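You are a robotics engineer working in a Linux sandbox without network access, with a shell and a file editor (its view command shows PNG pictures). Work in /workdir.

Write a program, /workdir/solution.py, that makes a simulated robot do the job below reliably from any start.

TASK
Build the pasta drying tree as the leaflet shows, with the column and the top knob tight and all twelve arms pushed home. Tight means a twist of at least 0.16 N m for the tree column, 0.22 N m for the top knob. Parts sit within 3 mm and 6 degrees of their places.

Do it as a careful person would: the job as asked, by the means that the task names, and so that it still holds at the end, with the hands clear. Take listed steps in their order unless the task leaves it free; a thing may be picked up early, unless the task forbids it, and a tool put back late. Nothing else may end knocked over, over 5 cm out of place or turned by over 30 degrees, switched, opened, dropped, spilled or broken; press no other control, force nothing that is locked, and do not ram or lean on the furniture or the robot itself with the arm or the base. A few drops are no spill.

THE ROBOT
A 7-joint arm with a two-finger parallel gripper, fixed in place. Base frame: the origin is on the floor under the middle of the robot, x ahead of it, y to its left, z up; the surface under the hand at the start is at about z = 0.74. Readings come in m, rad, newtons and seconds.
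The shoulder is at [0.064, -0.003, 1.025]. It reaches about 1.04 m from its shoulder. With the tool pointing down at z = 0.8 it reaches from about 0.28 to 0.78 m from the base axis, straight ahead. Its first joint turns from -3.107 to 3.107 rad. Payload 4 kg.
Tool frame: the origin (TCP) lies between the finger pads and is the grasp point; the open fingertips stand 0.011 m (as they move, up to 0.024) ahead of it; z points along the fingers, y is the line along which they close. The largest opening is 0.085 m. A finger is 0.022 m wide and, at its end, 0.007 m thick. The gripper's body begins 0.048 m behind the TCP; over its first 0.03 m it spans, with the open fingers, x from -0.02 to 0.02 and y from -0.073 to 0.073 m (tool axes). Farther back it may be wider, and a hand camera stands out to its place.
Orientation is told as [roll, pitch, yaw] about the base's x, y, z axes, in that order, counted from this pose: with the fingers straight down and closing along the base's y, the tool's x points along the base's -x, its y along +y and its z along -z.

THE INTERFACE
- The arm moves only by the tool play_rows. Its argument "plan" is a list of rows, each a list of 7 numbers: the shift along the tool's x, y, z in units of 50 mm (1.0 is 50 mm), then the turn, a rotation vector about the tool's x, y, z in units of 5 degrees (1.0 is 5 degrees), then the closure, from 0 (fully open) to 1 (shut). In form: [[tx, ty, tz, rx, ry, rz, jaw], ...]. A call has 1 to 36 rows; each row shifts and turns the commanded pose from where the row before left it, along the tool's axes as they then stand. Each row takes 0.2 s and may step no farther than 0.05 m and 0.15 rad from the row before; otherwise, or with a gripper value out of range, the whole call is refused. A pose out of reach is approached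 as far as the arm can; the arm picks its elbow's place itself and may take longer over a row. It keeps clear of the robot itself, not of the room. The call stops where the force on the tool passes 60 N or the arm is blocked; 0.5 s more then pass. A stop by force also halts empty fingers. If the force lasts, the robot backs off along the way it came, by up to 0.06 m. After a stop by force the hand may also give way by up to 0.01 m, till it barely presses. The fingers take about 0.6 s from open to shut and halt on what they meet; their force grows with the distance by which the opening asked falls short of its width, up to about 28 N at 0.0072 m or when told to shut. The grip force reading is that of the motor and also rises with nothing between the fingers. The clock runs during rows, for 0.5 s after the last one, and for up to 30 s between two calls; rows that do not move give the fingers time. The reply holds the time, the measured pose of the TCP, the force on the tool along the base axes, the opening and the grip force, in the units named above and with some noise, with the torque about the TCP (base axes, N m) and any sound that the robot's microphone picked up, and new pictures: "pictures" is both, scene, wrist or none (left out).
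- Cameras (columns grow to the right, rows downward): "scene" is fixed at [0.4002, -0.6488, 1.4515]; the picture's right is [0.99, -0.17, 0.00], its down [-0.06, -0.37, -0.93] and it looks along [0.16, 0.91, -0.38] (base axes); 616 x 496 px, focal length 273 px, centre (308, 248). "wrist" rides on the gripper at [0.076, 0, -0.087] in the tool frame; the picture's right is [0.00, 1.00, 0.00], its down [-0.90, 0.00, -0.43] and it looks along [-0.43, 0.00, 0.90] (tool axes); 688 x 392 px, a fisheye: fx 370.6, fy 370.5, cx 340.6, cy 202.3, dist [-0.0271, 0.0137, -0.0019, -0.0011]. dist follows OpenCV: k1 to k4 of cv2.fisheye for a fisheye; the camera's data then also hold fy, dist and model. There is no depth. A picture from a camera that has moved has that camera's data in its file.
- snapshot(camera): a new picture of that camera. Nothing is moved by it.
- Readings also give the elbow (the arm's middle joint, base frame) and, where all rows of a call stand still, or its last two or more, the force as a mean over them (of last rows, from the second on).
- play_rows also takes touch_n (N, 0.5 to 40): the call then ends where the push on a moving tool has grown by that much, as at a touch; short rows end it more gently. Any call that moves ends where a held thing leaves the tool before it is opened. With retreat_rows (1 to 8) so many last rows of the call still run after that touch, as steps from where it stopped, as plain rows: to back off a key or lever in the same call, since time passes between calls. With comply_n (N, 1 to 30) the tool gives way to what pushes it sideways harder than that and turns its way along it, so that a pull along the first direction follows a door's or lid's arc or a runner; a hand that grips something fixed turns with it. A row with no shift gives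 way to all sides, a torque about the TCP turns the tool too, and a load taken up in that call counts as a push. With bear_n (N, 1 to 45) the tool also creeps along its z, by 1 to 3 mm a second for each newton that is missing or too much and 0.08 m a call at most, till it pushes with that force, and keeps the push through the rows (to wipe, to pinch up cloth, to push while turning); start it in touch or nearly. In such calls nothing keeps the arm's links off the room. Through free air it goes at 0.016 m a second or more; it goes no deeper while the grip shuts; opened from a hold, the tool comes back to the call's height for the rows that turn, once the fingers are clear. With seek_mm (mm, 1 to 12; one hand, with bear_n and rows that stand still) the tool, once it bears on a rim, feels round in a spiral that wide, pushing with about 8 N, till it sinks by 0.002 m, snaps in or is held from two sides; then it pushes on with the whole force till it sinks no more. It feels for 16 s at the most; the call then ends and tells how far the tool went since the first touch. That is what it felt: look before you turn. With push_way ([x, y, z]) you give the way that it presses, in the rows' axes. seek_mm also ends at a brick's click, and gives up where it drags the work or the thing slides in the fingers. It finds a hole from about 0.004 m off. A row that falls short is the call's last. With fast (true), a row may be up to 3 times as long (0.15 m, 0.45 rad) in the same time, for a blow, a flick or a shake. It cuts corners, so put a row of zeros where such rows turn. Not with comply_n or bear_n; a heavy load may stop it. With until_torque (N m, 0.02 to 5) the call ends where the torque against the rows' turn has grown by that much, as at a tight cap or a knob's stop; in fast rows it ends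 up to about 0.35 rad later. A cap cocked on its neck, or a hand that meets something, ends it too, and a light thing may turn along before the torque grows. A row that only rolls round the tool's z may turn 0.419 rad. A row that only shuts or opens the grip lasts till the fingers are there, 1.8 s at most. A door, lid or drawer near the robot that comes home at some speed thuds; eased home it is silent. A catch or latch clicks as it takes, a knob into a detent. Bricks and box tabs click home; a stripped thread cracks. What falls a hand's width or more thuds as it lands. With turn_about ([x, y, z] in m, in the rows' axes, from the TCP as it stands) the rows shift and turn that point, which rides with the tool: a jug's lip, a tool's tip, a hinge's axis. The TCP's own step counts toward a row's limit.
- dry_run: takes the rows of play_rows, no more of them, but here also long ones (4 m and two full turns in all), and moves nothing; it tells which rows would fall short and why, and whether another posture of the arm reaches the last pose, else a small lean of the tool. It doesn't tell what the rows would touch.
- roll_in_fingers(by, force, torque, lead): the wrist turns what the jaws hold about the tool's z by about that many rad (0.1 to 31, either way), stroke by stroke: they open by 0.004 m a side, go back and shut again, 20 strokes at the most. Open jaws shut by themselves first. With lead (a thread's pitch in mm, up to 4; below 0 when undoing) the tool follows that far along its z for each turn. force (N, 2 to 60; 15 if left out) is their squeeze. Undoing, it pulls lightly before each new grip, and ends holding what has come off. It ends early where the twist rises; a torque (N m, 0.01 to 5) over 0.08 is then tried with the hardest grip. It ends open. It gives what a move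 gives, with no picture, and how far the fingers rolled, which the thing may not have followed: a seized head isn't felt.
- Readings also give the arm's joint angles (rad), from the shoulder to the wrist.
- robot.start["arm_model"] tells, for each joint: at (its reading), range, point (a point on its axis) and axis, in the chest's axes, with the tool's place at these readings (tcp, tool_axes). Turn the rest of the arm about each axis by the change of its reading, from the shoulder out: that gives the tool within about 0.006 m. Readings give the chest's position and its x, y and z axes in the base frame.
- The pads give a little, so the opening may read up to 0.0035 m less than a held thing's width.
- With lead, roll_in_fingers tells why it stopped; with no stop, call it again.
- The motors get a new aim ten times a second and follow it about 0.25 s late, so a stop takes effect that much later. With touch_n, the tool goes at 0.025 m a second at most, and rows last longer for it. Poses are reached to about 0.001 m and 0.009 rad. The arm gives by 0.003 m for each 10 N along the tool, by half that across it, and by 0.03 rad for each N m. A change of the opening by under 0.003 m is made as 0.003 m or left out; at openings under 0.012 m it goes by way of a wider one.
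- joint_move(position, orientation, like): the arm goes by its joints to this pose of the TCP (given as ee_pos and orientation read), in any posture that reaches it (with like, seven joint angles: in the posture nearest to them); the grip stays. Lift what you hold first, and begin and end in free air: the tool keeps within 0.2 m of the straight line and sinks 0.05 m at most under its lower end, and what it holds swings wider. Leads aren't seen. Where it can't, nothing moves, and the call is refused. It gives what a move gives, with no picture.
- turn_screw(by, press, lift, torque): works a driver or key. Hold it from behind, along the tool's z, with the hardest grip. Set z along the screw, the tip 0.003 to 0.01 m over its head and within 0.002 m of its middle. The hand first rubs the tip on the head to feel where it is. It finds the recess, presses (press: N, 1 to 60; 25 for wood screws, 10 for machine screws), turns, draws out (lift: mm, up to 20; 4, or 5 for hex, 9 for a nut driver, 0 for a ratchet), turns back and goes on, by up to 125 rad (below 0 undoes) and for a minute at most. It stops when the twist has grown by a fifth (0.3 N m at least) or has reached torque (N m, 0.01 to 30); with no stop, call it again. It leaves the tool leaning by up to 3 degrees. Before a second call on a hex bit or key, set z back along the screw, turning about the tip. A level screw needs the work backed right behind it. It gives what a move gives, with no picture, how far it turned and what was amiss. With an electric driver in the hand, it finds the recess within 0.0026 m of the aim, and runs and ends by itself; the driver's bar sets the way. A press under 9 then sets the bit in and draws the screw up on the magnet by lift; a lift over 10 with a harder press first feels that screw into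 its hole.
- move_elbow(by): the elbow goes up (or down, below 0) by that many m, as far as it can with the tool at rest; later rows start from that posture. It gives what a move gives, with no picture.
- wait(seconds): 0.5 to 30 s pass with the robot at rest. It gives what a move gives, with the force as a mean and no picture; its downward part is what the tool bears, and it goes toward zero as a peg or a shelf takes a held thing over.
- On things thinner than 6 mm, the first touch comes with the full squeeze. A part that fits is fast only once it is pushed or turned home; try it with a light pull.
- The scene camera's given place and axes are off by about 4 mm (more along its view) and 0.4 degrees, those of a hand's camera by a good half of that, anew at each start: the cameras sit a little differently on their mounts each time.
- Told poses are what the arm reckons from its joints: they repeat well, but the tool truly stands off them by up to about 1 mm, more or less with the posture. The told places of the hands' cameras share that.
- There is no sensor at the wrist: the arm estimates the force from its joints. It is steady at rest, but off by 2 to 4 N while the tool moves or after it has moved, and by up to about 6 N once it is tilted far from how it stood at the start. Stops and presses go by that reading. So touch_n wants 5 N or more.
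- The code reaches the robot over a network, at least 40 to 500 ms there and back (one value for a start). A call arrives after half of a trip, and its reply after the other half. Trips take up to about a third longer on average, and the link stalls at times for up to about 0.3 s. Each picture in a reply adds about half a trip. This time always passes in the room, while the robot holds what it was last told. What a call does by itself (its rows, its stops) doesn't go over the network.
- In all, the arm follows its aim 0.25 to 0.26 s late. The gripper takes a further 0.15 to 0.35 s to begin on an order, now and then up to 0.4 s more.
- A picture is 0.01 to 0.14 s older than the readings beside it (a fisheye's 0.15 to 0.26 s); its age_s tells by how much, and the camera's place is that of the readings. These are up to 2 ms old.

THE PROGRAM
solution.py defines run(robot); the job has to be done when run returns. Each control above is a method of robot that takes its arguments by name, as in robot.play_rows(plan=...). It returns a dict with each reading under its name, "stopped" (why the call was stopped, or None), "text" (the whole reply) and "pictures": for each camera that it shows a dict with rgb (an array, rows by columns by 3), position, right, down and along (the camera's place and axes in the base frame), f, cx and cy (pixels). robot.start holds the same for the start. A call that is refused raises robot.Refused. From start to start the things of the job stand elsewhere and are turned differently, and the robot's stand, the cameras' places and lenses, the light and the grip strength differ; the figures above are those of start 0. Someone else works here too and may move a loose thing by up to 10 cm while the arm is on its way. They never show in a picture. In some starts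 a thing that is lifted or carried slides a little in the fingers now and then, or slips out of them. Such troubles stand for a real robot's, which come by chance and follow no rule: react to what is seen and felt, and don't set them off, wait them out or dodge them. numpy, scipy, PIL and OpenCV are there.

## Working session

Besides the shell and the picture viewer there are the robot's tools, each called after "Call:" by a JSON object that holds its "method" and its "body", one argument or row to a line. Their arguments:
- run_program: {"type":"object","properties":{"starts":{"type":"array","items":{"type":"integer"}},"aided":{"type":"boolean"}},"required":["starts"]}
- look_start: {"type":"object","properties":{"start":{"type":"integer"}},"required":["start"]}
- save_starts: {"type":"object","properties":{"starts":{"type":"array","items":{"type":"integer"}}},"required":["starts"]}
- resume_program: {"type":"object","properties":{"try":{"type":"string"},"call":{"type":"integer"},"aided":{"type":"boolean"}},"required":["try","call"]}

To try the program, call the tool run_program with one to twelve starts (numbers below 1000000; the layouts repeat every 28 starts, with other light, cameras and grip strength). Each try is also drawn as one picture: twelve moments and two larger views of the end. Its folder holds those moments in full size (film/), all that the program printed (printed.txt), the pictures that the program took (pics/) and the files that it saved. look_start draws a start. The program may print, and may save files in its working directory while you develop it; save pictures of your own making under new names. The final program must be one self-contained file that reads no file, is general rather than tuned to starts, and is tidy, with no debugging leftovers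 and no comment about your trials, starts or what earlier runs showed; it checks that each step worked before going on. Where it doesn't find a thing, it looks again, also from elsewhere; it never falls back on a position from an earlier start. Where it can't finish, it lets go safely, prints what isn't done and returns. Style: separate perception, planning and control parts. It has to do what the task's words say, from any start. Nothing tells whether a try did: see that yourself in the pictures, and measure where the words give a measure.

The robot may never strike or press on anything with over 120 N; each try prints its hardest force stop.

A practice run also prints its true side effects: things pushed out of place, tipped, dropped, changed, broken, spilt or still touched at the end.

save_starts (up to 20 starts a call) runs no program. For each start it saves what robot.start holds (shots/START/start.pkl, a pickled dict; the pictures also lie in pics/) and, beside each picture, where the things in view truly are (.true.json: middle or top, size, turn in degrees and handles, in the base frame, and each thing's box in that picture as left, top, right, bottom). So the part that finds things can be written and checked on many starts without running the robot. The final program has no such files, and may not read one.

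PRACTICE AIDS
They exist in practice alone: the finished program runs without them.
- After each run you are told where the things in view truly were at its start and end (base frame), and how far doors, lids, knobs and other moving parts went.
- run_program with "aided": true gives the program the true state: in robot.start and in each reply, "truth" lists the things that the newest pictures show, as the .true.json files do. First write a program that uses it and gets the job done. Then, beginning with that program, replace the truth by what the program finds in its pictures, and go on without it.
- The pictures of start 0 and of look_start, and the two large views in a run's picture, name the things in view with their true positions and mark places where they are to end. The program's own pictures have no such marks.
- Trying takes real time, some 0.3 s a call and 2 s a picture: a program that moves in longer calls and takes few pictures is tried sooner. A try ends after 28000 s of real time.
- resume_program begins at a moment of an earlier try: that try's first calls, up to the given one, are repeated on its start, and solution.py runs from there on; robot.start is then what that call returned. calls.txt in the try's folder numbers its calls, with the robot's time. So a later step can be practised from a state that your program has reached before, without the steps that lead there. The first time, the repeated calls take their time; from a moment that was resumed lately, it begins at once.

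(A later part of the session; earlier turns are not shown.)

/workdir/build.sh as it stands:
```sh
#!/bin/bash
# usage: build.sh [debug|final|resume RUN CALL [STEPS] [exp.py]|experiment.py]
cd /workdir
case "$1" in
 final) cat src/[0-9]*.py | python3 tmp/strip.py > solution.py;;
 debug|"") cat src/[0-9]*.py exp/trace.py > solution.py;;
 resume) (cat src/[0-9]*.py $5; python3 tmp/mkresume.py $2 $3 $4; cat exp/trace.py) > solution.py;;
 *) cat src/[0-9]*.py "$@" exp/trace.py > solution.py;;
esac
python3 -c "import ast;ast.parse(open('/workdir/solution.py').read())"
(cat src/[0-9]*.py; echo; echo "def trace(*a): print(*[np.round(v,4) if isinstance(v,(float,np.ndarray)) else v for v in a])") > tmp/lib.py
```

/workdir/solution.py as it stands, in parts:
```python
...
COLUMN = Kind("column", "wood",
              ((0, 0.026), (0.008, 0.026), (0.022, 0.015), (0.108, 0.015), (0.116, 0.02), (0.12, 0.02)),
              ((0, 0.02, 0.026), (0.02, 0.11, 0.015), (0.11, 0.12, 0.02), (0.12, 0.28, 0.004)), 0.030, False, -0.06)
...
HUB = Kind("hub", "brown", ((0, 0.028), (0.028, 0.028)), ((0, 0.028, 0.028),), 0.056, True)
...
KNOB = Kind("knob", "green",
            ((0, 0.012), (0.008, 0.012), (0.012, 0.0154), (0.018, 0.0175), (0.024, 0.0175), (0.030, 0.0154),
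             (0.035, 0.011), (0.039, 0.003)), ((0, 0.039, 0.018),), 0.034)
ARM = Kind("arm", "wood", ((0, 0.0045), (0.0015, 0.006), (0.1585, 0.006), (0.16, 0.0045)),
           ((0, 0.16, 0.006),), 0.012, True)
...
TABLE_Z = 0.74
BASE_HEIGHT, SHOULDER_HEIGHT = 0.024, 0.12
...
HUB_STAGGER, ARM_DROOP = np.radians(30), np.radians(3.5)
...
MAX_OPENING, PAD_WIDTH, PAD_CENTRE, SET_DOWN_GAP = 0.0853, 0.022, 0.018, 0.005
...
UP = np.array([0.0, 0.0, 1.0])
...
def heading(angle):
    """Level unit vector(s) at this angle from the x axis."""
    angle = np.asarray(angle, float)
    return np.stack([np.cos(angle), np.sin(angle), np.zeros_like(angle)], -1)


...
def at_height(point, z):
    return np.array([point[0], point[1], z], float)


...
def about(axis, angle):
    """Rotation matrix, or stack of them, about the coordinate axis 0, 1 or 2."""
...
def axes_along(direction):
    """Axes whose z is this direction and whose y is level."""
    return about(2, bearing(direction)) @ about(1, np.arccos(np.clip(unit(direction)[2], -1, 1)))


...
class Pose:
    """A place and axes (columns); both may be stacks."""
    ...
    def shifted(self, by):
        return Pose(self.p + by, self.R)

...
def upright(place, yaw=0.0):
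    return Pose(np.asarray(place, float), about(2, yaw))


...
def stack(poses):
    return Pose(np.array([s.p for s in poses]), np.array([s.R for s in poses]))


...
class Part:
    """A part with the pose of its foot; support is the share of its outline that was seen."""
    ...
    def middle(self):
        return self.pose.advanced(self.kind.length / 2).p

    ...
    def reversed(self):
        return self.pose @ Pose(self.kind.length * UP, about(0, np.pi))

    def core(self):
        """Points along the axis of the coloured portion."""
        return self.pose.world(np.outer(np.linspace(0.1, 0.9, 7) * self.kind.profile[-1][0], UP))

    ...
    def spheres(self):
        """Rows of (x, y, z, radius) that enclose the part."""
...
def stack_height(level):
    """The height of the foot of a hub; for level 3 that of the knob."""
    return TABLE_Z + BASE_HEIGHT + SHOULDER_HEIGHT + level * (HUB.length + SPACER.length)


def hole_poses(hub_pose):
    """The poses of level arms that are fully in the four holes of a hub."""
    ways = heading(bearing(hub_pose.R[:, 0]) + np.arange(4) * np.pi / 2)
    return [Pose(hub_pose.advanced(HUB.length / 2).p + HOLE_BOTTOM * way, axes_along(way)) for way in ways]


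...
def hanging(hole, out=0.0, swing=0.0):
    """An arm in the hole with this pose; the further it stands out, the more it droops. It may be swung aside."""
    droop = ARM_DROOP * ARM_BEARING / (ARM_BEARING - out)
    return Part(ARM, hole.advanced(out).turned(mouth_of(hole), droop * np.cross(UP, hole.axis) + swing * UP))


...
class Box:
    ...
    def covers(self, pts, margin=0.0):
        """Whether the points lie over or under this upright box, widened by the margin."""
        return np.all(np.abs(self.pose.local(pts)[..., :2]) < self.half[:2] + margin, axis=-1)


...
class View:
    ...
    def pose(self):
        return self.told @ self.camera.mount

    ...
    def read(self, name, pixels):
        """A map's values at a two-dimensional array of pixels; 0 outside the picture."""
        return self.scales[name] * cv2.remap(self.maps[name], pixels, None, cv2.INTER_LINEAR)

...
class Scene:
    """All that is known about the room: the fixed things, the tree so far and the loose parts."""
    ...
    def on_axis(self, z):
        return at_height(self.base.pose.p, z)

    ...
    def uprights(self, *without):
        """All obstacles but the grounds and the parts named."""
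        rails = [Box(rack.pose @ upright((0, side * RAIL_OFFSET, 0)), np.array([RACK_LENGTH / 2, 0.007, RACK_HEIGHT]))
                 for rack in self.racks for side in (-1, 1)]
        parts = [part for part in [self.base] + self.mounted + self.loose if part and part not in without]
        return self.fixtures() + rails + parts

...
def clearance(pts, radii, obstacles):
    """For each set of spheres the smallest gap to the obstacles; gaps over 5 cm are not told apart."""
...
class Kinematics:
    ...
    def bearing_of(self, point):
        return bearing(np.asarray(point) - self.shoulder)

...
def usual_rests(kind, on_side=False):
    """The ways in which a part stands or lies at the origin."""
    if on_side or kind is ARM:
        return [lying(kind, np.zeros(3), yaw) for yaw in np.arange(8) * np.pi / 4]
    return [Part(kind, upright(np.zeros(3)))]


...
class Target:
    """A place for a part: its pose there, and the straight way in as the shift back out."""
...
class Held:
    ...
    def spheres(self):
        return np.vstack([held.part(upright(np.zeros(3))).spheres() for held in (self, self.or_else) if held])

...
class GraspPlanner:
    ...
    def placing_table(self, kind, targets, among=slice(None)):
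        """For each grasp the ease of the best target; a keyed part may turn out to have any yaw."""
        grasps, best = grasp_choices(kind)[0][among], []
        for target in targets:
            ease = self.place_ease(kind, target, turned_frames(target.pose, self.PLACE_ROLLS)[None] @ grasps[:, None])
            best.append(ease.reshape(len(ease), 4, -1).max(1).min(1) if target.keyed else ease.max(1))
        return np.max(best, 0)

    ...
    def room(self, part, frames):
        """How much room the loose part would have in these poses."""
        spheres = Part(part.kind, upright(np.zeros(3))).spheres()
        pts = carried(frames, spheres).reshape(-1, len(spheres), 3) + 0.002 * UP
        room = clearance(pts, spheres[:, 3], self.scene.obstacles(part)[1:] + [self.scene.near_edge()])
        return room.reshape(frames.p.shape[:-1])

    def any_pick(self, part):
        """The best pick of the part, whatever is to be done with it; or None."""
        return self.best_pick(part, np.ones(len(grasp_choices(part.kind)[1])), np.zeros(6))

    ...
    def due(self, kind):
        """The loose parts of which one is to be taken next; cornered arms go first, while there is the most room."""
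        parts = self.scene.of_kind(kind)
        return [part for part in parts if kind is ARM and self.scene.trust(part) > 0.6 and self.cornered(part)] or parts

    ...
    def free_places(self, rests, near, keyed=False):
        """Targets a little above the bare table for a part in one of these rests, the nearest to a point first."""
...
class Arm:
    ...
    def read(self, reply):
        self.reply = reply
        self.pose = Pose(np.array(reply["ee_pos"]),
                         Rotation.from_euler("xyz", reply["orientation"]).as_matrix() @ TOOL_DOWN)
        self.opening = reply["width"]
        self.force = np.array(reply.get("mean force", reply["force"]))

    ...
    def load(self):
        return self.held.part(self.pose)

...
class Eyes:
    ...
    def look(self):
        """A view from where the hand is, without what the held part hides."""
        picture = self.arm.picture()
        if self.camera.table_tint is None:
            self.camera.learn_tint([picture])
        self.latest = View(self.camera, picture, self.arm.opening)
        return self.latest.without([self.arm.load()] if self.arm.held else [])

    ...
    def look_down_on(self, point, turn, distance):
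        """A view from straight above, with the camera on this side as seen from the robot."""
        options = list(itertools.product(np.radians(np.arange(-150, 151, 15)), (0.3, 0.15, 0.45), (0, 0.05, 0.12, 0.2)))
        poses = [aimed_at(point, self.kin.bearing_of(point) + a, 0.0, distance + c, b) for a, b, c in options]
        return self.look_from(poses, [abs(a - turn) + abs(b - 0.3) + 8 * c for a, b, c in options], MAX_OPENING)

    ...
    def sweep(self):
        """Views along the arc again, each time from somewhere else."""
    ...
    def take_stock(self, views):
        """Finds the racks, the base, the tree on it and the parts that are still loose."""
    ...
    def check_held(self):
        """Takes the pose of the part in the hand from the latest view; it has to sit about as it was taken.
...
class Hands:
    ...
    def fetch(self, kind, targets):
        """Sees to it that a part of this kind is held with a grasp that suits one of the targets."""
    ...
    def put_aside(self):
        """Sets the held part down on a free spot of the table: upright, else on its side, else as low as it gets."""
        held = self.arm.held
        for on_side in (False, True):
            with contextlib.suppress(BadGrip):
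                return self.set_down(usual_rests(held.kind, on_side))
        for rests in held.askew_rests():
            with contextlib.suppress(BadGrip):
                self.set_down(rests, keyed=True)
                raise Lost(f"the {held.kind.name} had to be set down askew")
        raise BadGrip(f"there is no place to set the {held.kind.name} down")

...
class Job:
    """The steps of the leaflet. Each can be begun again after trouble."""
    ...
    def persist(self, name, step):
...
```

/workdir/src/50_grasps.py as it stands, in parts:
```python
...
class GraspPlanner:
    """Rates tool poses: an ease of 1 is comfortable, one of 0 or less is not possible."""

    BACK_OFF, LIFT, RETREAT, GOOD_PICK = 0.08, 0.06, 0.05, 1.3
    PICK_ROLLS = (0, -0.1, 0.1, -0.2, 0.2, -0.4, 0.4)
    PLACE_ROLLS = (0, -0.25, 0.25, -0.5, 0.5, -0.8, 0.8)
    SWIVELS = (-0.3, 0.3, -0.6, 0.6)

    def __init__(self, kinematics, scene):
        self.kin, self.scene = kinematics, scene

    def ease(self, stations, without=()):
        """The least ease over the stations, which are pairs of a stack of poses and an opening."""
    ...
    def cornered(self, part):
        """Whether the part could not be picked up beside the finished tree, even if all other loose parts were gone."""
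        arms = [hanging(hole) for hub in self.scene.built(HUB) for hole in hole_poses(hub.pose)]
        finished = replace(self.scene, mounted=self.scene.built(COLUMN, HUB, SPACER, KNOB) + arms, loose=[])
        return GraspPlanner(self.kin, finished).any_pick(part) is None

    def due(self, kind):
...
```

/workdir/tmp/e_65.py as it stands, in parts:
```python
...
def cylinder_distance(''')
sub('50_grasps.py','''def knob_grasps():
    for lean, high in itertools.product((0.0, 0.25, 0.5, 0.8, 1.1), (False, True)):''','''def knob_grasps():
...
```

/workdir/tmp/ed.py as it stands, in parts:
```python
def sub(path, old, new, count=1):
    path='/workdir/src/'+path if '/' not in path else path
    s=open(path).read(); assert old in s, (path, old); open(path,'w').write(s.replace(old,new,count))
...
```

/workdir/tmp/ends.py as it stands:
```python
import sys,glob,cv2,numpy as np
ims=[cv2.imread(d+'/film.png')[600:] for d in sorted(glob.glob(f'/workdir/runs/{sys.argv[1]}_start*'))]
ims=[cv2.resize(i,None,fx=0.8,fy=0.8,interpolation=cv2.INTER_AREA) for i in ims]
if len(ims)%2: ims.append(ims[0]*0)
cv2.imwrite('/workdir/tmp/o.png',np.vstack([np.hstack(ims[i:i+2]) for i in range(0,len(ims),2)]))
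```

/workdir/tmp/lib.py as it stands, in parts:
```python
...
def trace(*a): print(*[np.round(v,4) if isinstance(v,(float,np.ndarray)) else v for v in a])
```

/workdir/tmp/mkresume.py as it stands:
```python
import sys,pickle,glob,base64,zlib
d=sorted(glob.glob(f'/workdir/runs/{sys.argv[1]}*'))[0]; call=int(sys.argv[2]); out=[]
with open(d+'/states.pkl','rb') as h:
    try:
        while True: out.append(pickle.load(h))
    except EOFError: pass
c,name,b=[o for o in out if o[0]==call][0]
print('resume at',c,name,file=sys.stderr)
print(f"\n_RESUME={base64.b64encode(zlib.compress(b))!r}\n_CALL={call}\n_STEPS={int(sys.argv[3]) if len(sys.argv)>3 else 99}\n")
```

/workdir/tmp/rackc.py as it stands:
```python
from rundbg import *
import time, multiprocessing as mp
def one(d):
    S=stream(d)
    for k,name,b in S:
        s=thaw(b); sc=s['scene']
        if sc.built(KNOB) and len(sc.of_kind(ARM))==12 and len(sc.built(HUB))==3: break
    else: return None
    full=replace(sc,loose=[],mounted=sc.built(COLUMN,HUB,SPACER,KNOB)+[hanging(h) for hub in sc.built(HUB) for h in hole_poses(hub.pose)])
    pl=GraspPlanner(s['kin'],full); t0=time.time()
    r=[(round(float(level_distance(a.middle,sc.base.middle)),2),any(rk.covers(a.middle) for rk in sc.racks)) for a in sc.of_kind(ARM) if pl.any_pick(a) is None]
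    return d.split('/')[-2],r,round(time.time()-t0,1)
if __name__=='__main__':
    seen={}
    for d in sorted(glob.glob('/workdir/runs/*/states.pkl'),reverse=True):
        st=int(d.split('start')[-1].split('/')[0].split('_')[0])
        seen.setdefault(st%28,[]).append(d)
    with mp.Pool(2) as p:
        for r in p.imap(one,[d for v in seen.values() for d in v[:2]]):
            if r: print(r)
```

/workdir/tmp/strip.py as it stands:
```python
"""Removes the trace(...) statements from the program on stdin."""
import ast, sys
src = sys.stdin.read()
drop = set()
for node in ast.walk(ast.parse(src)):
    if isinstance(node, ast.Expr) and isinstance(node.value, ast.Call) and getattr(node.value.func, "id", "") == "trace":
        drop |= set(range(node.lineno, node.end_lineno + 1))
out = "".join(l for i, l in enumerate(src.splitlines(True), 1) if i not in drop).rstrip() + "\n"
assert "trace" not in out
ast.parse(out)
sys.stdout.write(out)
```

```bash
cd /workdir && cat > exp/x_under.py <<'EOF'


_VIRTUAL = []
_uprights = Scene.uprights
Scene.uprights = lambda self, *without: _uprights(self, *without) + _VIRTUAL

def _tree(sc, y0):
    ax = sc.base.pose.p
    parts = [Part(COLUMN, upright(at_height(ax, TABLE_Z + BASE_HEIGHT)), 1), Part(KNOB, upright(at_height(ax, stack_height(3))), 1)]
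    for l in range(3):
        hub = Part(HUB, upright(at_height(ax, stack_height(l)), y0 + l * HUB_STAGGER), 1)
        parts += [hub] + [hanging(h) for h in hole_poses(hub.pose)]
    return parts

def _under(self, seed):
    h, arm, pl, sc = self.hands, self.arm, self.planner, self.scene
    rng = np.random.default_rng(seed)
    tree = _tree(sc, rng.uniform(0, 1.5))
    _VIRTUAL[:] = []
    for n in range(400):
        a = arm.kin.bearing_of(sc.base.middle) + rng.uniform(-1.3, 1.3); yaw = rng.uniform(0, np.pi)
        mid = at_height(sc.base.pose.p + rng.uniform(0.1, 0.17) * heading(a), TABLE_Z + ARM.radius)
        part = Part(ARM, Pose(mid - ARM.length / 2 * heading(yaw), axes_along(heading(yaw))), 1.0)
        if any(rk.covers(part.core(), 0.01).any() for rk in sc.racks) or pl.room(part, stack([part.pose]))[0] < 0.0015: continue
        if clearance(part.spheres()[None, :, :3], part.spheres()[:, 3], sc.uprights())[0] < 0.008: continue
        places = [Target(p.shifted(SET_DOWN_GAP * UP), 0.06 * UP) for p in (part.pose, part.reversed())]
        _VIRTUAL[:] = tree
        bad = pl.any_pick(part) is None
        _VIRTUAL[:] = []
        if bad and pl.placing_table(ARM, places).max() > 0.5: break
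    else:
        print("no place"); return
    trace("PLACE", part.middle * 1e3, np.degrees(yaw), "base", sc.base.middle * 1e3)
    h.fetch(ARM, places)
    pl.free_places = lambda *a, **k: places
    try: h.put_aside()
    finally: del pl.free_places
    self.eyes.look_down_on(sc.on_axis(stack_height(3)), 0.0, 0.25)
    _VIRTUAL[:] = tree
    self.eyes.take_stock(self.eyes.sweep())
    trace("DUE", [p.middle.round(3) for p in pl.due(ARM)])
    targets = pl.free_places(usual_rests(ARM), sc.base.middle)[::3]
    h.fetch(ARM, targets); trace("FETCHED", arm.load().middle * 1e3)
    self.eyes.look(); self.eyes.check_held()
    h.put_aside()
    _VIRTUAL[:] = []

def _steps(self):
    yield "survey", self.eyes.survey
    for seed in (1, 2):
        yield f"under {seed}", functools.partial(_under, self, seed)
Job.steps = _steps
Job.ATTEMPTS = 1
Job.work = lambda self: [self.persist(*s) for s in self.left]
EOF
./build.sh final && cp solution.py tmp/final_084.py && rm -rf tmp/src_084 && cp -r src tmp/src_084 && ./build.sh exp/x_under.py && python3 -c "import ast;ast.parse(open('solution.py').read())"
```

```text
(no output)
```

Call:
{"method": "run_program", "body": {
  "starts": [644,645]
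}}

```text
start 644: the program ran to its end; ended at 302 s after 126 calls; force stops 0; side effects: none; picture: runs/085_start644/film.png
truly, at the start (base frame, m): marble base middle [0.437, 0.291, 0.759], turned -39.0 degrees; arm hub middle [0.112, 0.498, 0.754], turned 165.0 degrees; tree spacer middle [0.328, 0.202, 0.75], turned -157.0 degrees; drying arm middle [0.196, 0.773, 0.746], turned 34.0 degrees; drying arm middle [0.04, 0.619, 0.746], turned 134.0 degrees; drying arm middle [0.247, 0.595, 0.762], turned 52.0 degrees; drying arm middle [0.364, 0.478, 0.746], turned -126.0 degrees; arm hub middle [0.081, 0.689, 0.754], turned 69.0 degrees; tree spacer middle [0.805, -0.027, 0.75], turned 43.0 degrees; drying arm middle [0.435, 0.631, 0.746], turned 144.0 degrees; drying arm middle [0.349, 0.516, 0.762], turned 52.0 degrees; drying arm middle [0.59, 0.312, 0.746], turned -111.0 degrees; drying arm middle [0.792, 0.03, 0.746], turned 48.0 degrees; arm hub middle [0.243, 0.311, 0.754], turned -175.0 degrees; tree spacer middle [0.596, -0.042, 0.75], turned 105.0 degrees; drying arm middle [0.698, 0.174, 0.762], turned 46.0 degrees
truly, at the end (base frame, m): marble base middle [0.437, 0.291, 0.759], turned -39.0 degrees; arm hub middle [0.112, 0.498, 0.754], turned 165.0 degrees; tree spacer middle [0.328, 0.202, 0.75], turned -157.0 degrees; drying arm middle [0.196, 0.773, 0.746], turned 34.0 degrees; drying arm middle [0.04, 0.619, 0.746], turned 134.0 degrees; drying arm middle [0.247, 0.595, 0.762], turned 52.0 degrees; drying arm middle [0.364, 0.478, 0.746], turned -126.0 degrees; arm hub middle [0.081, 0.689, 0.754], turned 69.0 degrees; tree spacer middle [0.805, -0.027, 0.75], turned 43.0 degrees; drying arm middle [0.435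, 0.631, 0.746], turned 144.0 degrees; drying arm middle [0.537, 0.138, 0.746], turned 21.0 degrees; drying arm middle [0.528, 0.245, 0.746], turned 72.0 degrees; drying arm middle [0.792, 0.03, 0.746], turned 48.0 degrees; arm hub middle [0.243, 0.311, 0.754], turned -175.0 degrees; tree spacer middle [0.596, -0.042, 0.75], turned 105.0 degrees; drying arm middle [0.698, 0.174, 0.762], turned 46.0 degrees
Trouble while under 2: the fingers closed to 0 mm and not on the arm.
Not done: survey; under 1; under 2.

start 645: the program ran to its end; ended at 402 s after 166 calls; force stops 0; side effects: none; picture: runs/085_start645/film.png
truly, at the start (base frame, m): marble base middle [0.571, 0.033, 0.759], turned -91.0 degrees; arm hub middle [0.43, 0.468, 0.754], turned 105.0 degrees; tree spacer middle [0.648, -0.147, 0.75], turned 178.0 degrees; drying arm middle [0.552, 0.53, 0.749], turned 92.0 degrees; drying arm middle [0.562, 0.393, 0.762], turned 13.0 degrees; drying arm middle [0.571, 0.351, 0.762], turned 13.0 degrees; drying arm middle [0.581, 0.308, 0.762], turned 13.0 degrees; arm hub middle [0.434, 0.283, 0.754], turned 154.0 degrees; tree spacer middle [0.487, -0.175, 0.75], turned -108.0 degrees; drying arm middle [0.59, 0.267, 0.762], turned 13.0 degrees; drying arm middle [0.306, 0.411, 0.746], turned 104.0 degrees; drying arm middle [0.602, -0.268, 0.762], turned -14.0 degrees; drying arm middle [0.592, -0.31, 0.762], turned -14.0 degrees; arm hub middle [0.328, 0.195, 0.754], turned 141.0 degrees; tree spacer middle [0.283, -0.072, 0.75], turned -122.0 degrees; drying arm middle [0.582, -0.353, 0.762], turned -14.0 degrees
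truly, at the end (base frame, m): marble base middle [0.571, 0.033, 0.759], turned -91.0 degrees; arm hub middle [0.43, 0.468, 0.754], turned 105.0 degrees; tree spacer middle [0.648, -0.147, 0.75], turned 178.0 degrees; drying arm middle [0.552, 0.53, 0.749], turned 92.0 degrees; drying arm middle [0.562, 0.393, 0.762], turned 13.0 degrees; drying arm middle [0.571, 0.351, 0.762], turned 13.0 degrees; drying arm middle [0.581, 0.308, 0.762], turned 13.0 degrees; arm hub middle [0.434, 0.283, 0.754], turned 154.0 degrees; tree spacer middle [0.487, -0.175, 0.75], turned -108.0 degrees; drying arm middle [0.407, -0.188, 0.746], turned -45.0 degrees; drying arm middle [0.306, 0.411, 0.746], turned 104.0 degrees; drying arm middle [0.602, -0.268, 0.762], turned -14.0 degrees; drying arm middle [0.592, -0.31, 0.762], turned -14.0 degrees; arm hub middle [0.328, 0.195, 0.754], turned 141.0 degrees; tree spacer middle [0.283, -0.072, 0.75], turned -122.0 degrees; drying arm middle [0.582, -0.353, 0.762], turned -14.0 degrees
Trouble while under 1: the arm lies where it can neither be picked up nor pushed away.
Not done: survey; under 1; under 2.
```

```bash
cd /workdir && cut -c1-260 runs/085_start644/trace.txt; echo ======; cut -c1-260 runs/085_start645/trace.txt
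```

```text
[0 0s c0] STEP survey
[17 31s c0] stock c0.93 h1.00 h0.99 h0.98 s0.95 s0.87 s0.84 k0.98 a1.00 a0.99 a0.99 a0.98 a0.97 a0.90 a0.90 a0.88 a0.84 a0.83 a0.80 a0.79
[28 63s c11] stock c0.86 h0.99 h0.98 h0.98 s0.99 s0.87 s0.85 k0.98 a1.00 a0.99 a0.99 a0.99 a0.99 a0.97 a0.91 a0.90 a0.88 a0.88 a0.80 a0.79
[28 63s c11] STEP under 1
[28 63s c11] PLACE [536.4 274.4 746. ] 71.33 base [437.6 292.1 759. ]
[28 63s c11] pick arm 0.83 lean 1.37 [ 21.7   0.  129.9]
[34 87s c21]    lying 1.00
[34 87s c21] refit arm 1.00 [-0.4561  0.6211  0.    ] [0.59   0.3137 0.746 ]
[34 87s c21]    anew 0.87 26.00 lean 1.37 [ 21.7   0.  129.9]
[62 140s c21] stock c0.94 h1.00 h0.98 h0.97 s0.95 s0.90 s0.89 k0.96 a1.00 a0.97 a0.96 a0.95 a0.94 a0.94 a0.93 a0.92 a0.90 a0.88 a0.87 a0.87
[62 140s c21] DUE [array([0.541, 0.277, 0.746])]
[66 170s c37]    lying 1.00
[66 170s c37] refit arm 1.00 [-1.5 -1.4  0. ] [0.5399 0.2756 0.746 ]
[66 170s c37] shove [539.9 275.6 746. ] [578.1 365.2 765.9] [ -9.4 -28.5   0. ] 0.00 [ 0.5  0.8 -0.   0.7 -0.5 -0.5 -0.4  0.3 -0.9]
[76 192s c43] shoved [0.8 0.1 0.5] [ 0.9  1.3 -1.5]
[98 238s c46] stock c0.94 h1.00 h1.00 h0.99 s0.97 s0.95 s0.95 k0.98 a1.00 a1.00 a0.99 a0.98 a0.98 a0.97 a0.95 a0.90 a0.89 a0.88 a0.86 a0.82
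[98 238s c46] pick arm 1.58 lean 1.37 [17.2  0.  84.9]
[102 253s c54]    lying 0.85
[102 253s c54] refit arm 0.85 [-0.737  -0.7004  0.    ] [0.3488 0.5166 0.762 ]
[102 253s c54]    anew 1.60 26.00 lean 1.37 [17.2  0.  84.9]
[106 260s c54] FETCHED [348.2 516.5 822.4]
[107 261s c54]    sitting 0 [100. 100.] [ 1.4  0.3 -0.7]
[107 261s c54] held arm 0.80 1.00 foot [-0.9  0.3 -1.2] tip -0.53 11.60
[115 282s c56] STEP under 2
[115 282s c56] PLACE [571.9 271.  746. ] 62.27 base [437.7 292.  759. ]
[115 282s c56] pick arm 1.55 lean 1.37 [21.7  0.  84.9]
[119 289s c57]    lying 1.00
[119 289s c57] refit arm 1.00 [1.1 2.4 0. ] [0.5072 0.0886 0.746 ]
[119 289s c57]    anew 1.55 26.00 lean 1.37 [21.7  0.  84.9]
[124 298s c58] TROUBLE the fingers closed to 0 mm and not on the arm
======
[0 0s c0] STEP survey
[5 16s c0]    facing [ 222.7    3.3  237.4  137.5   -2.4  178.9 -300.2] [ 366.8  -12.  1204.5]
[6 34s c0]    faced [-127.4   10.8 -137.2  132.6   10.8  179.2  306.7] [ 366.8  -11.4 1204.4]
[25 67s c0] stock c0.96 h1.00 h1.00 h1.00 s0.95 s0.92 s0.90 k1.00 a1.00 a0.99 a0.98 a0.98 a0.97 a0.97 a0.97 a0.94 a0.92 a0.92 a0.92 a0.92
[37 101s c11] stock c0.94 h1.00 h1.00 h1.00 s0.97 s0.95 s0.90 k0.96 a1.00 a0.99 a0.98 a0.98 a0.98 a0.95 a0.93 a0.93 a0.92 a0.90 a0.90 a0.87
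[37 101s c11] STEP under 1
[37 101s c11] PLACE [675.7  47.9 746. ] 82.68 base [572.4  33.4 759. ]
[37 101s c11] pick arm 1.33 lean 1.27 [ 22.2   0.  117.2]
[41 120s c23]    lying 0.74
[41 120s c23] refit arm 0.74 [-1.6  1.2 -2.7] [ 0.4352 -0.3824  0.7493]
[41 120s c23]    anew 1.35 26.00 lean 1.27 [ 22.2   0.  117.2]
[71 168s c23] stock c0.95 h1.00 h0.99 h0.99 s0.95 s0.92 s0.91 k1.00 a0.99 a0.99 a0.99 a0.98 a0.95 a0.95 a0.95 a0.95 a0.94 a0.94 a0.93 a0.92
[71 168s c23] DUE [array([0.679, 0.048, 0.746])]
[76 203s c41]    lying 0.95
[76 203s c41] refit arm 0.95 [-1.7 -0.3  0. ] [0.6776 0.0477 0.746 ]
[76 203s c41] TROUBLE the arm lies where it can neither be picked up nor pushed away
[76 203s c41] STEP under 2
[76 203s c41] PLACE [638.8 -60.5 746. ] 18.82 base [573.1  32.8 759. ]
[76 203s c41] pick arm 1.17 lean 1.27 [ 22.2   0.  117.2]
[80 217s c49]    lying 1.00
[80 217s c49] refit arm 1.00 [-0.0307  0.184   0.    ] [0.6775 0.0478 0.746 ]
[80 217s c49]    anew 1.18 26.00 lean 1.27 [ 22.2   0.  117.2]
[110 266s c49] stock c0.96 h1.00 h1.00 h1.00 s0.98 s0.93 s0.90 k1.00 a1.00 a0.98 a0.98 a0.98 a0.96 a0.95 a0.93 a0.92 a0.91 a0.90 a0.89 a0.88
[110 266s c49] DUE [array([ 0.644, -0.068,  0.746])]
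[115 296s c64]    lying 0.98
[115 296s c64] refit arm 0.98 [-1.0522 -0.2202  0.    ] [ 0.6428 -0.0686  0.746 ]
[115 296s c64] shove [642.8 -68.6 746. ] [577.6 -73.5 764.4] [  9.5 -28.4   0. ] 0.31 [ 0.4  0.4  0.8  0.7 -0.7  0.   0.5  0.6 -0.6]
[124 316s c68] shoved [0.1 0.7 2.9] [-1.5  1.3  5.6]
[149 358s c69] stock c0.98 h1.00 h1.00 h0.99 s0.93 s0.89 s0.87 k1.00 a0.99 a0.98 a0.98 a0.98 a0.97 a0.95 a0.95 a0.94 a0.93 a0.91 a0.91 a0.90
[149 358s c69] pick arm 1.58 lean 1.37 [17.2  0.  84.9]
[153 373s c79]    lying 0.86
[153 373s c79] refit arm 0.86 [-2.8 -0.4  0. ] [0.5906 0.2665 0.762 ]
[153 373s c79]    anew 1.60 26.00 lean 1.37 [17.2  0.  84.9]
[157 380s c79] FETCHED [590.4 267.3 823.2]
[158 381s c79]    sitting 0 [100. 100. 100.] [0.1 0.6 0.3]
[158 381s c79] held arm 0.43 1.00 foot [ 0.2  0.6 -0.2] tip -0.11 11.60
```

```bash
cd /workdir && ./build.sh final && cd tmp && sed -i 's/r=\[(round(float(level.*/r=[(round(float(level_distance(a.middle,sc.base.middle)),2),"R" if any(rk.covers(a.middle) for rk in sc.racks) else "t",p and round(p.score,2)) for a in sc.of_kind(ARM) if (p:=pl.any_pick(a)) is None or p.score<0.8]/; s/for d in v\[:2\]/for d in v[:1]/' rackc.py && export OMP_NUM_THREADS=1 OPENBLAS_NUM_THREADS=1 && python3 rackc.py
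```

```text
('078_start630', [(0.13, 't', -0.28), (0.2, 't', 0.49)], 1.4)
('078_start629', [(0.29, 't', 0.77), (0.12, 't', None)], 1.7)
('078_start628', [(0.2, 't', 0.29)], 1.7)
('078_start627', [(0.26, 't', -0.6), (0.19, 't', -0.22)], 1.4)
('077_start626', [(0.24, 't', -0.15), (0.49, 't', -1.3), (0.19, 't', 0.09)], 1.6)
('075_start625', [(0.22, 't', 0.74)], 1.2)
('075_start624', [], 1.7)
('075_start623', [(0.21, 't', 0.3), (0.28, 't', 0.74), (0.14, 't', -0.2)], 1.5)
('075_start622', [], 1.5)
('074_start621', [(0.14, 't', None), (0.29, 'R', None)], 1.9)
('074_start620', [(0.51, 't', None)], 1.1)
('074_start619', [(0.57, 't', None)], 1.5)
('074_start618', [], 1.6)
('073_start611', [], 1.3)
('069_start615', [(0.15, 't', None), (0.24, 't', 0.65)], 1.4)
('069_start613', [], 1.5)
('069_start612', [], 1.7)
('069_start610', [(0.22, 't', 0.32), (0.23, 't', 0.54), (0.3, 't', 0.67)], 1.3)
('065_start19', [], 2.0)
('064_start20', [(0.19, 't', 0.17)], 1.8)
('054_start21', [], 1.6)
('053_start18', [(0.16, 't', -0.99)], 1.8)
('051_start17', [(0.13, 't', None)], 1.8)
('051_start16', [(0.56, 't', None), (0.27, 't', 0.41)], 1.4)
('047_start15', [(0.48, 't', -0.2)], 1.6)
```

```bash
cd /workdir/tmp && python3 - <<'EOF'
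from ed import *
sub('50_grasps.py','''        """Whether the part could not be picked up beside the finished tree, even if all other loose parts were gone."""''','''        """Whether the part could hardly be picked up beside the finished tree, even with no other loose part about."""''')
sub('50_grasps.py','''        return GraspPlanner(self.kin, finished).any_pick(part) is None
''','''        pick = GraspPlanner(self.kin, finished).any_pick(part)
        return pick is None or pick.score < self.POOR_PICK
''')
sub('50_grasps.py','''    BACK_OFF, LIFT, RETREAT, GOOD_PICK = 0.08, 0.06, 0.05, 1.3
''','''    BACK_OFF, LIFT, RETREAT, GOOD_PICK, POOR_PICK = 0.08, 0.06, 0.05, 1.3, 0.3
''')
EOF
cd .. && ./build.sh final && python3 tmp/lint.py && cp solution.py tmp/final_086.py && rm -rf tmp/src_086 tmp/src_084 tmp/final_084.py && cp -r src tmp/src_086 && diff tmp/final_083.py solution.py
```

```text
2998 lines
1554c1554
<     BACK_OFF, LIFT, RETREAT, GOOD_PICK = 0.08, 0.06, 0.05, 1.3
---
>     BACK_OFF, LIFT, RETREAT, GOOD_PICK, POOR_PICK = 0.08, 0.06, 0.05, 1.3, 0.3
1652,1653c1652,1661
<         """Whether the part could not be picked up even if all other loose parts were gone."""
<         return GraspPlanner(self.kin, replace(self.scene, loose=[])).any_pick(part) is None
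---
>         """Whether the part could hardly be picked up beside the finished tree, even with no other loose part about."""
>         arms = [hanging(hole) for hub in self.scene.built(HUB) for hole in hole_poses(hub.pose)]
>         finished = replace(self.scene, mounted=self.scene.built(COLUMN, HUB, SPACER, KNOB) + arms, loose=[])
>         pick = GraspPlanner(self.kin, finished).any_pick(part)
>         return pick is None or pick.score < self.POOR_PICK
> 
>     def due(self, kind):
>         """The loose parts of which one is to be taken next; cornered arms go first, while there is the most room."""
>         parts = self.scene.of_kind(kind)
>         return [part for part in parts if kind is ARM and self.scene.trust(part) > 0.6 and self.cornered(part)] or parts
1662c1670
<         for part in sorted(self.scene.of_kind(kind), key=appeal, reverse=True):
---
>         for part in sorted(self.due(kind), key=appeal, reverse=True):
1762c1770,1771
<     RUN_UP, LIFT, LEVER, STUCK = 0.007, 0.05, 0.055, -2.0
---
>     RUN_UP, LIFT, LEVER, STUCK = 0.007, 0.035, 0.055, -2.0
>     LEANS = (0.0, 0.25, 0.5, 0.7, 0.85, 0.95, 1.07)
1810,1811c1819,1820
<         for lean, eighth, quarter in itertools.product((0.0, 0.25, 0.5, 0.8, 1.1), range(8), range(4)):
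<             R = tool_axes(bearing(way) + eighth * np.pi / 4, lean) @ about(2, quarter * np.pi / 2)
---
>         for lean, askew, quarter in itertools.product(self.LEANS, np.radians(np.arange(0, 360, 15)), range(4)):
>             R = tool_axes(bearing(way) + askew, lean) @ about(2, quarter * np.pi / 2)
1818c1827
<             costs += [0.1 * lean + 0.6 * overhang + 0.8 * (eighth % 2) + edge for edge in (0.0, 0.4, 0.4)]
---
>             costs += [0.1 * lean + 0.6 * overhang + 0.8 * abs(np.sin(2 * askew)) + edge for edge in (0.0, 0.4, 0.4)]
2421c2430
<             elif parts := self.scene.of_kind(kind):
---
>             elif parts := planner.due(kind):
2433c2442,2446
<             views = self.examine(pick)
---
>             try:
>                 views = self.examine(pick)
>             except NoWay:
>                 self.scene.misses.append(pick.part.middle)
>                 raise
2471a2485
>         self.scene.misses.append(part.middle)
2846d2859
<         yield "making room at the arms", self.free_arms
2957,2969d2969
< 
<     def free_arms(self):
<         """Pushes out the arms that lie cornered, while the tree is still slim; what fails is left for later."""
<         for _ in range(3):
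<             cornered = [arm for arm in self.scene.of_kind(ARM)
<                         if self.scene.trust(arm) > 0.6 and self.planner.cornered(arm)]
<             if not cornered:
<                 break
<             try:
<                 self.hands.shove(max(cornered, key=self.scene.trust))
<             except Trouble as trouble:
<                 print(f"Trouble while making room at an arm: {trouble}.")
<                 self.eyes.take_stock(self.eyes.sweep())
```

Call:
{"method": "run_program", "body": {
  "starts": [649,650,651,652,653,654]
}}

```text
start 649: the program ran to its end; ended at 1450 s after 605 calls; force stops 0; side effects: none; picture: runs/086_start649/film.png
truly, at the start (base frame, m): marble base middle [0.447, 0.065, 0.759], turned 3.0 degrees; arm hub middle [0.352, 0.606, 0.754], turned 86.0 degrees; tree spacer middle [0.633, 0.003, 0.75], turned -98.0 degrees; drying arm middle [0.654, 0.354, 0.759], turned 0.0 degrees; drying arm middle [0.413, 0.483, 0.746], turned -2.0 degrees; drying arm middle [0.577, 0.396, 0.762], turned 3.0 degrees; drying arm middle [0.585, 0.537, 0.746], turned -176.0 degrees; arm hub middle [0.407, 0.384, 0.754], turned 86.0 degrees; tree spacer middle [0.363, -0.276, 0.75], turned -80.0 degrees; drying arm middle [0.719, 0.197, 0.746], turned 95.0 degrees; drying arm middle [0.494, 0.262, 0.746], turned 82.0 degrees; drying arm middle [0.394, -0.065, 0.746], turned 165.0 degrees; drying arm middle [0.538, -0.21, 0.752], turned -83.0 degrees; arm hub middle [0.426, 0.255, 0.754], turned -115.0 degrees; tree spacer middle [0.616, -0.078, 0.75], turned 5.0 degrees; drying arm middle [0.693, -0.074, 0.746], turned -106.0 degrees
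truly, at the end (base frame, m): marble base middle [0.447, 0.065, 0.759], turned 3.0 degrees; arm hub middle [0.446, 0.066, 0.994], turned 58.0 degrees; drying arm middle [0.399, -0.01, 0.989], turned 58.0 degrees; drying arm middle [0.368, 0.023, 0.941], turned 29.0 degrees; drying arm middle [0.406, 0.145, 0.941], turned -64.0 degrees; drying arm middle [0.371, 0.114, 0.991], turned 147.0 degrees; arm hub middle [0.446, 0.066, 0.946], turned 28.0 degrees; tree spacer middle [0.447, 0.066, 1.018], turned -1.0 degrees; drying arm middle [0.491, -0.012, 0.942], turned 120.0 degrees; drying arm middle [0.526, 0.104, 0.941], turned 25.0 degrees; drying arm middle [0.535, 0.063, 0.894], turned 178.0 degrees; drying arm middle [0.451, 0.155, 0.893], turned -93.0 degrees; arm hub middle [0.446, 0.066, 0.898], turned -2.0 degrees; drying arm middle [0.357, 0.071, 0.893], turned 177.0 degrees; drying arm middle [0.442, -0.024, 0.893], turned -93.0 degrees; drying arm middle [0.522, 0.019, 0.991], turned 148.0 degrees
The tree is built.

start 650: the program ran to its end; ended at 1470 s after 552 calls; force stops 0; side effects: none; picture: runs/086_start650/film.png
truly, at the start (base frame, m): marble base middle [0.455, 0.07, 0.759], turned -90.0 degrees; arm hub middle [0.399, 0.406, 0.754], turned 54.0 degrees; tree spacer middle [0.338, -0.124, 0.75], turned 9.0 degrees; drying arm middle [0.507, 0.571, 0.749], turned 109.0 degrees; drying arm middle [0.259, 0.445, 0.746], turned 106.0 degrees; drying arm middle [0.631, 0.117, 0.746], turned -150.0 degrees; drying arm middle [0.63, 0.4, 0.755], turned 14.0 degrees; arm hub middle [0.386, 0.612, 0.754], turned -162.0 degrees; tree spacer middle [0.307, -0.072, 0.75], turned 170.0 degrees; drying arm middle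 [0.666, 0.237, 0.746], turned -16.0 degrees; drying arm middle [0.498, 0.233, 0.75], turned 42.0 degrees; drying arm middle [0.613, -0.353, 0.756], turned 179.0 degrees; drying arm middle [0.399, -0.174, 0.755], turned 175.0 degrees; arm hub middle [0.256, 0.211, 0.754], turned -85.0 degrees; tree spacer middle [0.316, -0.006, 0.75], turned -33.0 degrees; drying arm middle [0.647, -0.077, 0.746], turned -81.0 degrees
truly, at the end (base frame, m): marble base middle [0.454, 0.07, 0.759], turned -90.0 degrees; arm hub middle [0.454, 0.07, 0.946], turned 30.0 degrees; tree spacer middle [0.455, 0.07, 1.018], turned 28.0 degrees; drying arm middle [0.375, 0.03, 0.941], turned 26.0 degrees; drying arm middle [0.501, 0.148, 0.991], turned 59.0 degrees; drying arm middle [0.46, 0.159, 0.894], turned -94.0 degrees; drying arm middle [0.533, 0.113, 0.941], turned -151.0 degrees; arm hub middle [0.455, 0.07, 0.994], turned 149.0 degrees; drying arm middle [0.406, 0.146, 0.941], turned -57.0 degrees; drying arm middle [0.544, 0.065, 0.894], turned -3.0 degrees; drying arm middle [0.41, -0.007, 0.989], turned -120.0 degrees; drying arm middle [0.366, 0.073, 0.894], turned -2.0 degrees; arm hub middle [0.455, 0.07, 0.898], turned 179.0 degrees; drying arm middle [0.458, -0.02, 0.893], turned -87.0 degrees; drying arm middle [0.379, 0.117, 0.991], turned -32.0 degrees; drying arm middle [0.533, 0.026, 0.99], turned -30.0 degrees
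The tree is built.

start 651: the program ran to its end; ended at 1435 s after 565 calls; force stops 0; side effects: none; picture: runs/086_start651/film.png
truly, at the start (base frame, m): marble base middle [0.449, 0.265, 0.759], turned -45.0 degrees; arm hub middle [-0.007, 0.561, 0.754], turned -31.0 degrees; tree spacer middle [0.438, 0.047, 0.75], turned -92.0 degrees; drying arm middle [0.079, 0.619, 0.749], turned -16.0 degrees; drying arm middle [0.235, 0.45, 0.746], turned 140.0 degrees; drying arm middle [0.387, 0.431, 0.75], turned -2.0 degrees; drying arm middle [0.243, 0.238, 0.746], turned 176.0 degrees; arm hub middle [0.192, 0.357, 0.754], turned 24.0 degrees; tree spacer middle [0.396, 0.124, 0.75], turned 140.0 degrees; drying arm middle [0.387, 0.564, 0.746], turned 132.0 degrees; drying arm middle [0.172, 0.466, 0.746], turned 134.0 degrees; drying arm middle [0.638, 0.161, 0.762], turned 45.0 degrees; drying arm middle [0.668, 0.131, 0.762], turned 45.0 degrees; arm hub middle [0.546, 0.415, 0.754], turned 157.0 degrees; tree spacer middle [0.321, 0.107, 0.75], turned -134.0 degrees; drying arm middle [0.561, -0.112, 0.746], turned 142.0 degrees
truly, at the end (base frame, m): marble base middle [0.449, 0.266, 0.759], turned -45.0 degrees; arm hub middle [0.45, 0.266, 0.994], turned -101.0 degrees; tree spacer middle [0.45, 0.266, 1.018], turned -77.0 degrees; drying arm middle [0.387, 0.202, 0.941], turned -135.0 degrees; drying arm middle [0.47, 0.353, 0.989], turned 77.0 degrees; drying arm middle [0.477, 0.181, 0.893], turned -72.0 degrees; drying arm middle [0.418, 0.35, 0.893], turned -70.0 degrees; arm hub middle [0.449, 0.266, 0.946], turned 49.0 degrees; drying arm middle [0.518, 0.21, 0.941], turned -39.0 degrees; drying arm middle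 [0.362, 0.283, 0.991], turned 169.0 degrees; drying arm middle [0.365, 0.234, 0.893], turned -159.0 degrees; drying arm middle [0.38, 0.322, 0.941], turned 142.0 degrees; arm hub middle [0.449, 0.266, 0.898], turned 109.0 degrees; drying arm middle [0.508, 0.334, 0.941], turned -131.0 degrees; drying arm middle [0.536, 0.293, 0.892], turned 17.0 degrees; drying arm middle [0.538, 0.253, 0.989], turned 172.0 degrees
The tree is built.

start 652: the program ran to its end; ended at 1771 s after 620 calls; force stops 0; side effects: none; picture: runs/086_start652/film.png
truly, at the start (base frame, m): marble base middle [0.465, -0.126, 0.759], turned 15.0 degrees; arm hub middle [0.401, 0.072, 0.754], turned -91.0 degrees; tree spacer middle [0.358, -0.408, 0.75], turned 129.0 degrees; drying arm middle [0.419, 0.328, 0.746], turned -118.0 degrees; drying arm middle [0.436, 0.429, 0.746], turned -1.0 degrees; drying arm middle [0.633, 0.136, 0.746], turned -94.0 degrees; drying arm middle [0.515, 0.213, 0.762], turned 0.0 degrees; arm hub middle [0.316, 0.255, 0.754], turned -56.0 degrees; tree spacer middle [0.358, -0.471, 0.75], turned 42.0 degrees; drying arm middle [0.673, -0.05, 0.746], turned 126.0 degrees; drying arm middle [0.515, 0.128, 0.762], turned 0.0 degrees; drying arm middle [0.509, -0.334, 0.762], turned -4.0 degrees; drying arm middle [0.506, -0.377, 0.762], turned -4.0 degrees; arm hub middle [0.348, 0.169, 0.754], turned 95.0 degrees; tree spacer middle [0.323, -0.101, 0.75], turned 68.0 degrees; drying arm middle [0.503, -0.421, 0.762], turned -4.0 degrees
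truly, at the end (base frame, m): marble base middle [0.465, -0.126, 0.759], turned 14.0 degrees; arm hub middle [0.465, -0.126, 0.898], turned 30.0 degrees; drying arm middle [0.554, -0.126, 0.991], turned 180.0 degrees; drying arm middle [0.389, -0.079, 0.941], turned -32.0 degrees; drying arm middle [0.543, -0.169, 0.943], turned -29.0 degrees; drying arm middle [0.513, -0.05, 0.941], turned 58.0 degrees; arm hub middle [0.465, -0.126, 0.994], turned -179.0 degrees; tree spacer middle [0.465, -0.126, 1.018], turned 102.0 degrees; drying arm middle [0.513, -0.202, 0.893], turned 123.0 degrees; drying arm middle [0.39, -0.176, 0.894], turned -146.0 degrees; drying arm middle [0.541, -0.079, 0.894], turned 32.0 degrees; drying arm middle [0.416, -0.052, 0.894], turned 124.0 degrees; arm hub middle [0.465, -0.125, 0.946], turned 60.0 degrees; drying arm middle [0.423, -0.205, 0.941], turned 63.0 degrees; drying arm middle [0.465, -0.036, 0.989], turned -90.0 degrees; drying arm middle [0.463, -0.215, 0.989], turned 88.0 degrees
Trouble while fitting the bottom hub: the hub is no longer where it was seen.
The tree is built.

start 653: the program ran to its end; ended at 1461 s after 555 calls; force stops 0; side effects: none; picture: runs/086_start653/film.png
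truly, at the start (base frame, m): marble base middle [0.477, 0.426, 0.759], turned 120.0 degrees; arm hub middle [0.145, 0.325, 0.754], turned -18.0 degrees; tree spacer middle [0.482, 0.029, 0.75], turned -76.0 degrees; drying arm middle [-0.05, 0.671, 0.746], turned -50.0 degrees; drying arm middle [0.205, 0.611, 0.762], turned -139.0 degrees; drying arm middle [0.149, 0.676, 0.762], turned 41.0 degrees; drying arm middle [0.249, 0.471, 0.746], turned -109.0 degrees; arm hub middle [0.026, 0.53, 0.754], turned -53.0 degrees; tree spacer middle [0.37, 0.134, 0.75], turned 63.0 degrees; drying arm middle [-0.093, 0.605, 0.746], turned 165.0 degrees; drying arm middle [0.355, 0.626, 0.746], turned 131.0 degrees; drying arm middle [0.578, 0.327, 0.761], turned -130.0 degrees; drying arm middle [0.674, 0.048, 0.746], turned -125.0 degrees; arm hub middle [0.068, 0.41, 0.754], turned -133.0 degrees; tree spacer middle [0.482, 0.155, 0.75], turned -66.0 degrees; drying arm middle [0.319, 0.278, 0.746], turned 95.0 degrees
truly, at the end (base frame, m): marble base middle [0.477, 0.427, 0.759], turned 119.0 degrees; arm hub middle [0.478, 0.427, 0.898], turned 148.0 degrees; tree spacer middle [0.478, 0.427, 1.018], turned 15.0 degrees; drying arm middle [0.524, 0.35, 0.99], turned -59.0 degrees; drying arm middle [0.529, 0.501, 0.894], turned -125.0 degrees; drying arm middle [0.4, 0.383, 0.989], turned 29.0 degrees; drying arm middle [0.472, 0.338, 0.941], turned 86.0 degrees; arm hub middle [0.478, 0.427, 0.946], turned 88.0 degrees; drying arm middle [0.568, 0.426, 0.941], turned 0.0 degrees; drying arm middle [0.556, 0.383, 0.893], turned 151.0 degrees; drying arm middle [0.428, 0.352, 0.893], turned -124.0 degrees; drying arm middle [0.436, 0.505, 0.991], turned 118.0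 degrees; arm hub middle [0.478, 0.427, 0.994], turned 29.0 degrees; drying arm middle [0.403, 0.476, 0.893], turned 147.0 degrees; drying arm middle [0.388, 0.427, 0.941], turned -180.0 degrees; drying arm middle [0.482, 0.516, 0.941], turned -93.0 degrees
Trouble while fitting arm 3 of the bottom hub: the fingers closed to 0 mm and not on the arm.
The tree is built.

start 654: the program ran to its end; ended at 1739 s after 727 calls; force stops 0; side effects: none; picture: runs/086_start654/film.png
truly, at the start (base frame, m): marble base middle [0.542, 0.094, 0.759], turned 173.0 degrees; arm hub middle [0.354, 0.57, 0.754], turned -57.0 degrees; tree spacer middle [0.342, 0.228, 0.75], turned -140.0 degrees; drying arm middle [0.647, 0.342, 0.746], turned 82.0 degrees; drying arm middle [0.495, 0.456, 0.761], turned 167.0 degrees; drying arm middle [0.616, 0.573, 0.746], turned -34.0 degrees; drying arm middle [0.527, 0.389, 0.762], turned -6.0 degrees; arm hub middle [0.356, 0.453, 0.754], turned -30.0 degrees; tree spacer middle [0.676, 0.067, 0.75], turned -147.0 degrees; drying arm middle [0.523, 0.347, 0.762], turned -6.0 degrees; drying arm middle [0.31, 0.064, 0.746], turned -18.0 degrees; drying arm middle [0.544, -0.414, 0.746], turned -177.0 degrees; drying arm middle [0.522, -0.19, 0.762], turned 3.0 degrees; arm hub middle [0.335, 0.336, 0.754], turned -39.0 degrees; tree spacer middle [0.273, -0.096, 0.75], turned -149.0 degrees; drying arm middle [0.457, -0.071, 0.746], turned 165.0 degrees
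truly, at the end (base frame, m): marble base middle [0.542, 0.095, 0.759], turned 173.0 degrees; arm hub middle [0.543, 0.094, 0.946], turned 33.0 degrees; drying arm middle [0.453, 0.092, 0.893], turned 1.0 degrees; drying arm middle [0.468, 0.045, 0.941], turned 34.0 degrees; drying arm middle [0.465, 0.139, 0.989], turned -30.0 degrees; drying arm middle [0.494, 0.17, 0.941], turned -58.0 degrees; arm hub middle [0.543, 0.095, 0.994], turned 61.0 degrees; drying arm middle [0.535, 0.183, 0.893], turned 95.0 degrees; drying arm middle [0.547, 0.005, 0.894], turned -87.0 degrees; drying arm middle [0.499, 0.016, 0.991], turned -119.0 degrees; drying arm middle [0.618, 0.142, 0.941], turned 32.0 degrees; arm hub middle [0.542, 0.094, 0.898], turned 92.0 degrees; tree spacer middle [0.542, 0.094, 1.018], turned -133.0 degrees; drying arm middle [0.631, 0.095, 0.893], turned -179.0 degrees; drying arm middle [0.591, 0.019, 0.943], turned 123.0 degrees; drying arm middle [0.62, 0.05, 0.989], turned 149.0 degrees
Trouble while fitting arm 2 of the middle hub: the arm has left the fingers.
The tree is built.
```

```bash
cd /workdir && python3 tmp/ends.py 086; cat tmp/judge.py; ls runs/086_start649 | head
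```

```text
import sys,numpy as np
w=lambda x,p:(x+p/2)%p-p/2
for line in sys.stdin.read().strip().split('\n'):
    name,rest=line.split(':'); T=[(t.split()[0],np.array(t.split()[1:],float)) for t in rest.split(';')]
    base=[v for k,v in T if k=='b'][0]; hubs=sorted([v for k,v in T if k=='h'],key=lambda v:v[2]); arms=[v for k,v in T if k=='a']
    e=[w(h[3]-hubs[0][3]-30*i,90) for i,h in enumerate(hubs)]
    out,tilt=[],[]
    for a in arms:
        h=min(hubs,key=lambda h:abs(h[2]-a[2])); out.append(np.hypot(*(a[:2]-h[:2]))-89.5)
        tilt.append(np.hypot(w(a[3]-h[3],90),np.degrees((h[2]-a[2])/75)))
    print(name,'stagger err',e,'hub z',[h[2] for h in hubs],'hub off %.1f'%max(np.hypot(*(h[:2]-base[:2])) for h in hubs),len(arms),'arms listed: out %.1f..%.1f'%(min(out),max(out)),'max tilt %.1f'%max(tilt))
calls.txt
film
film.png
pics
printed.txt
solution.py
```

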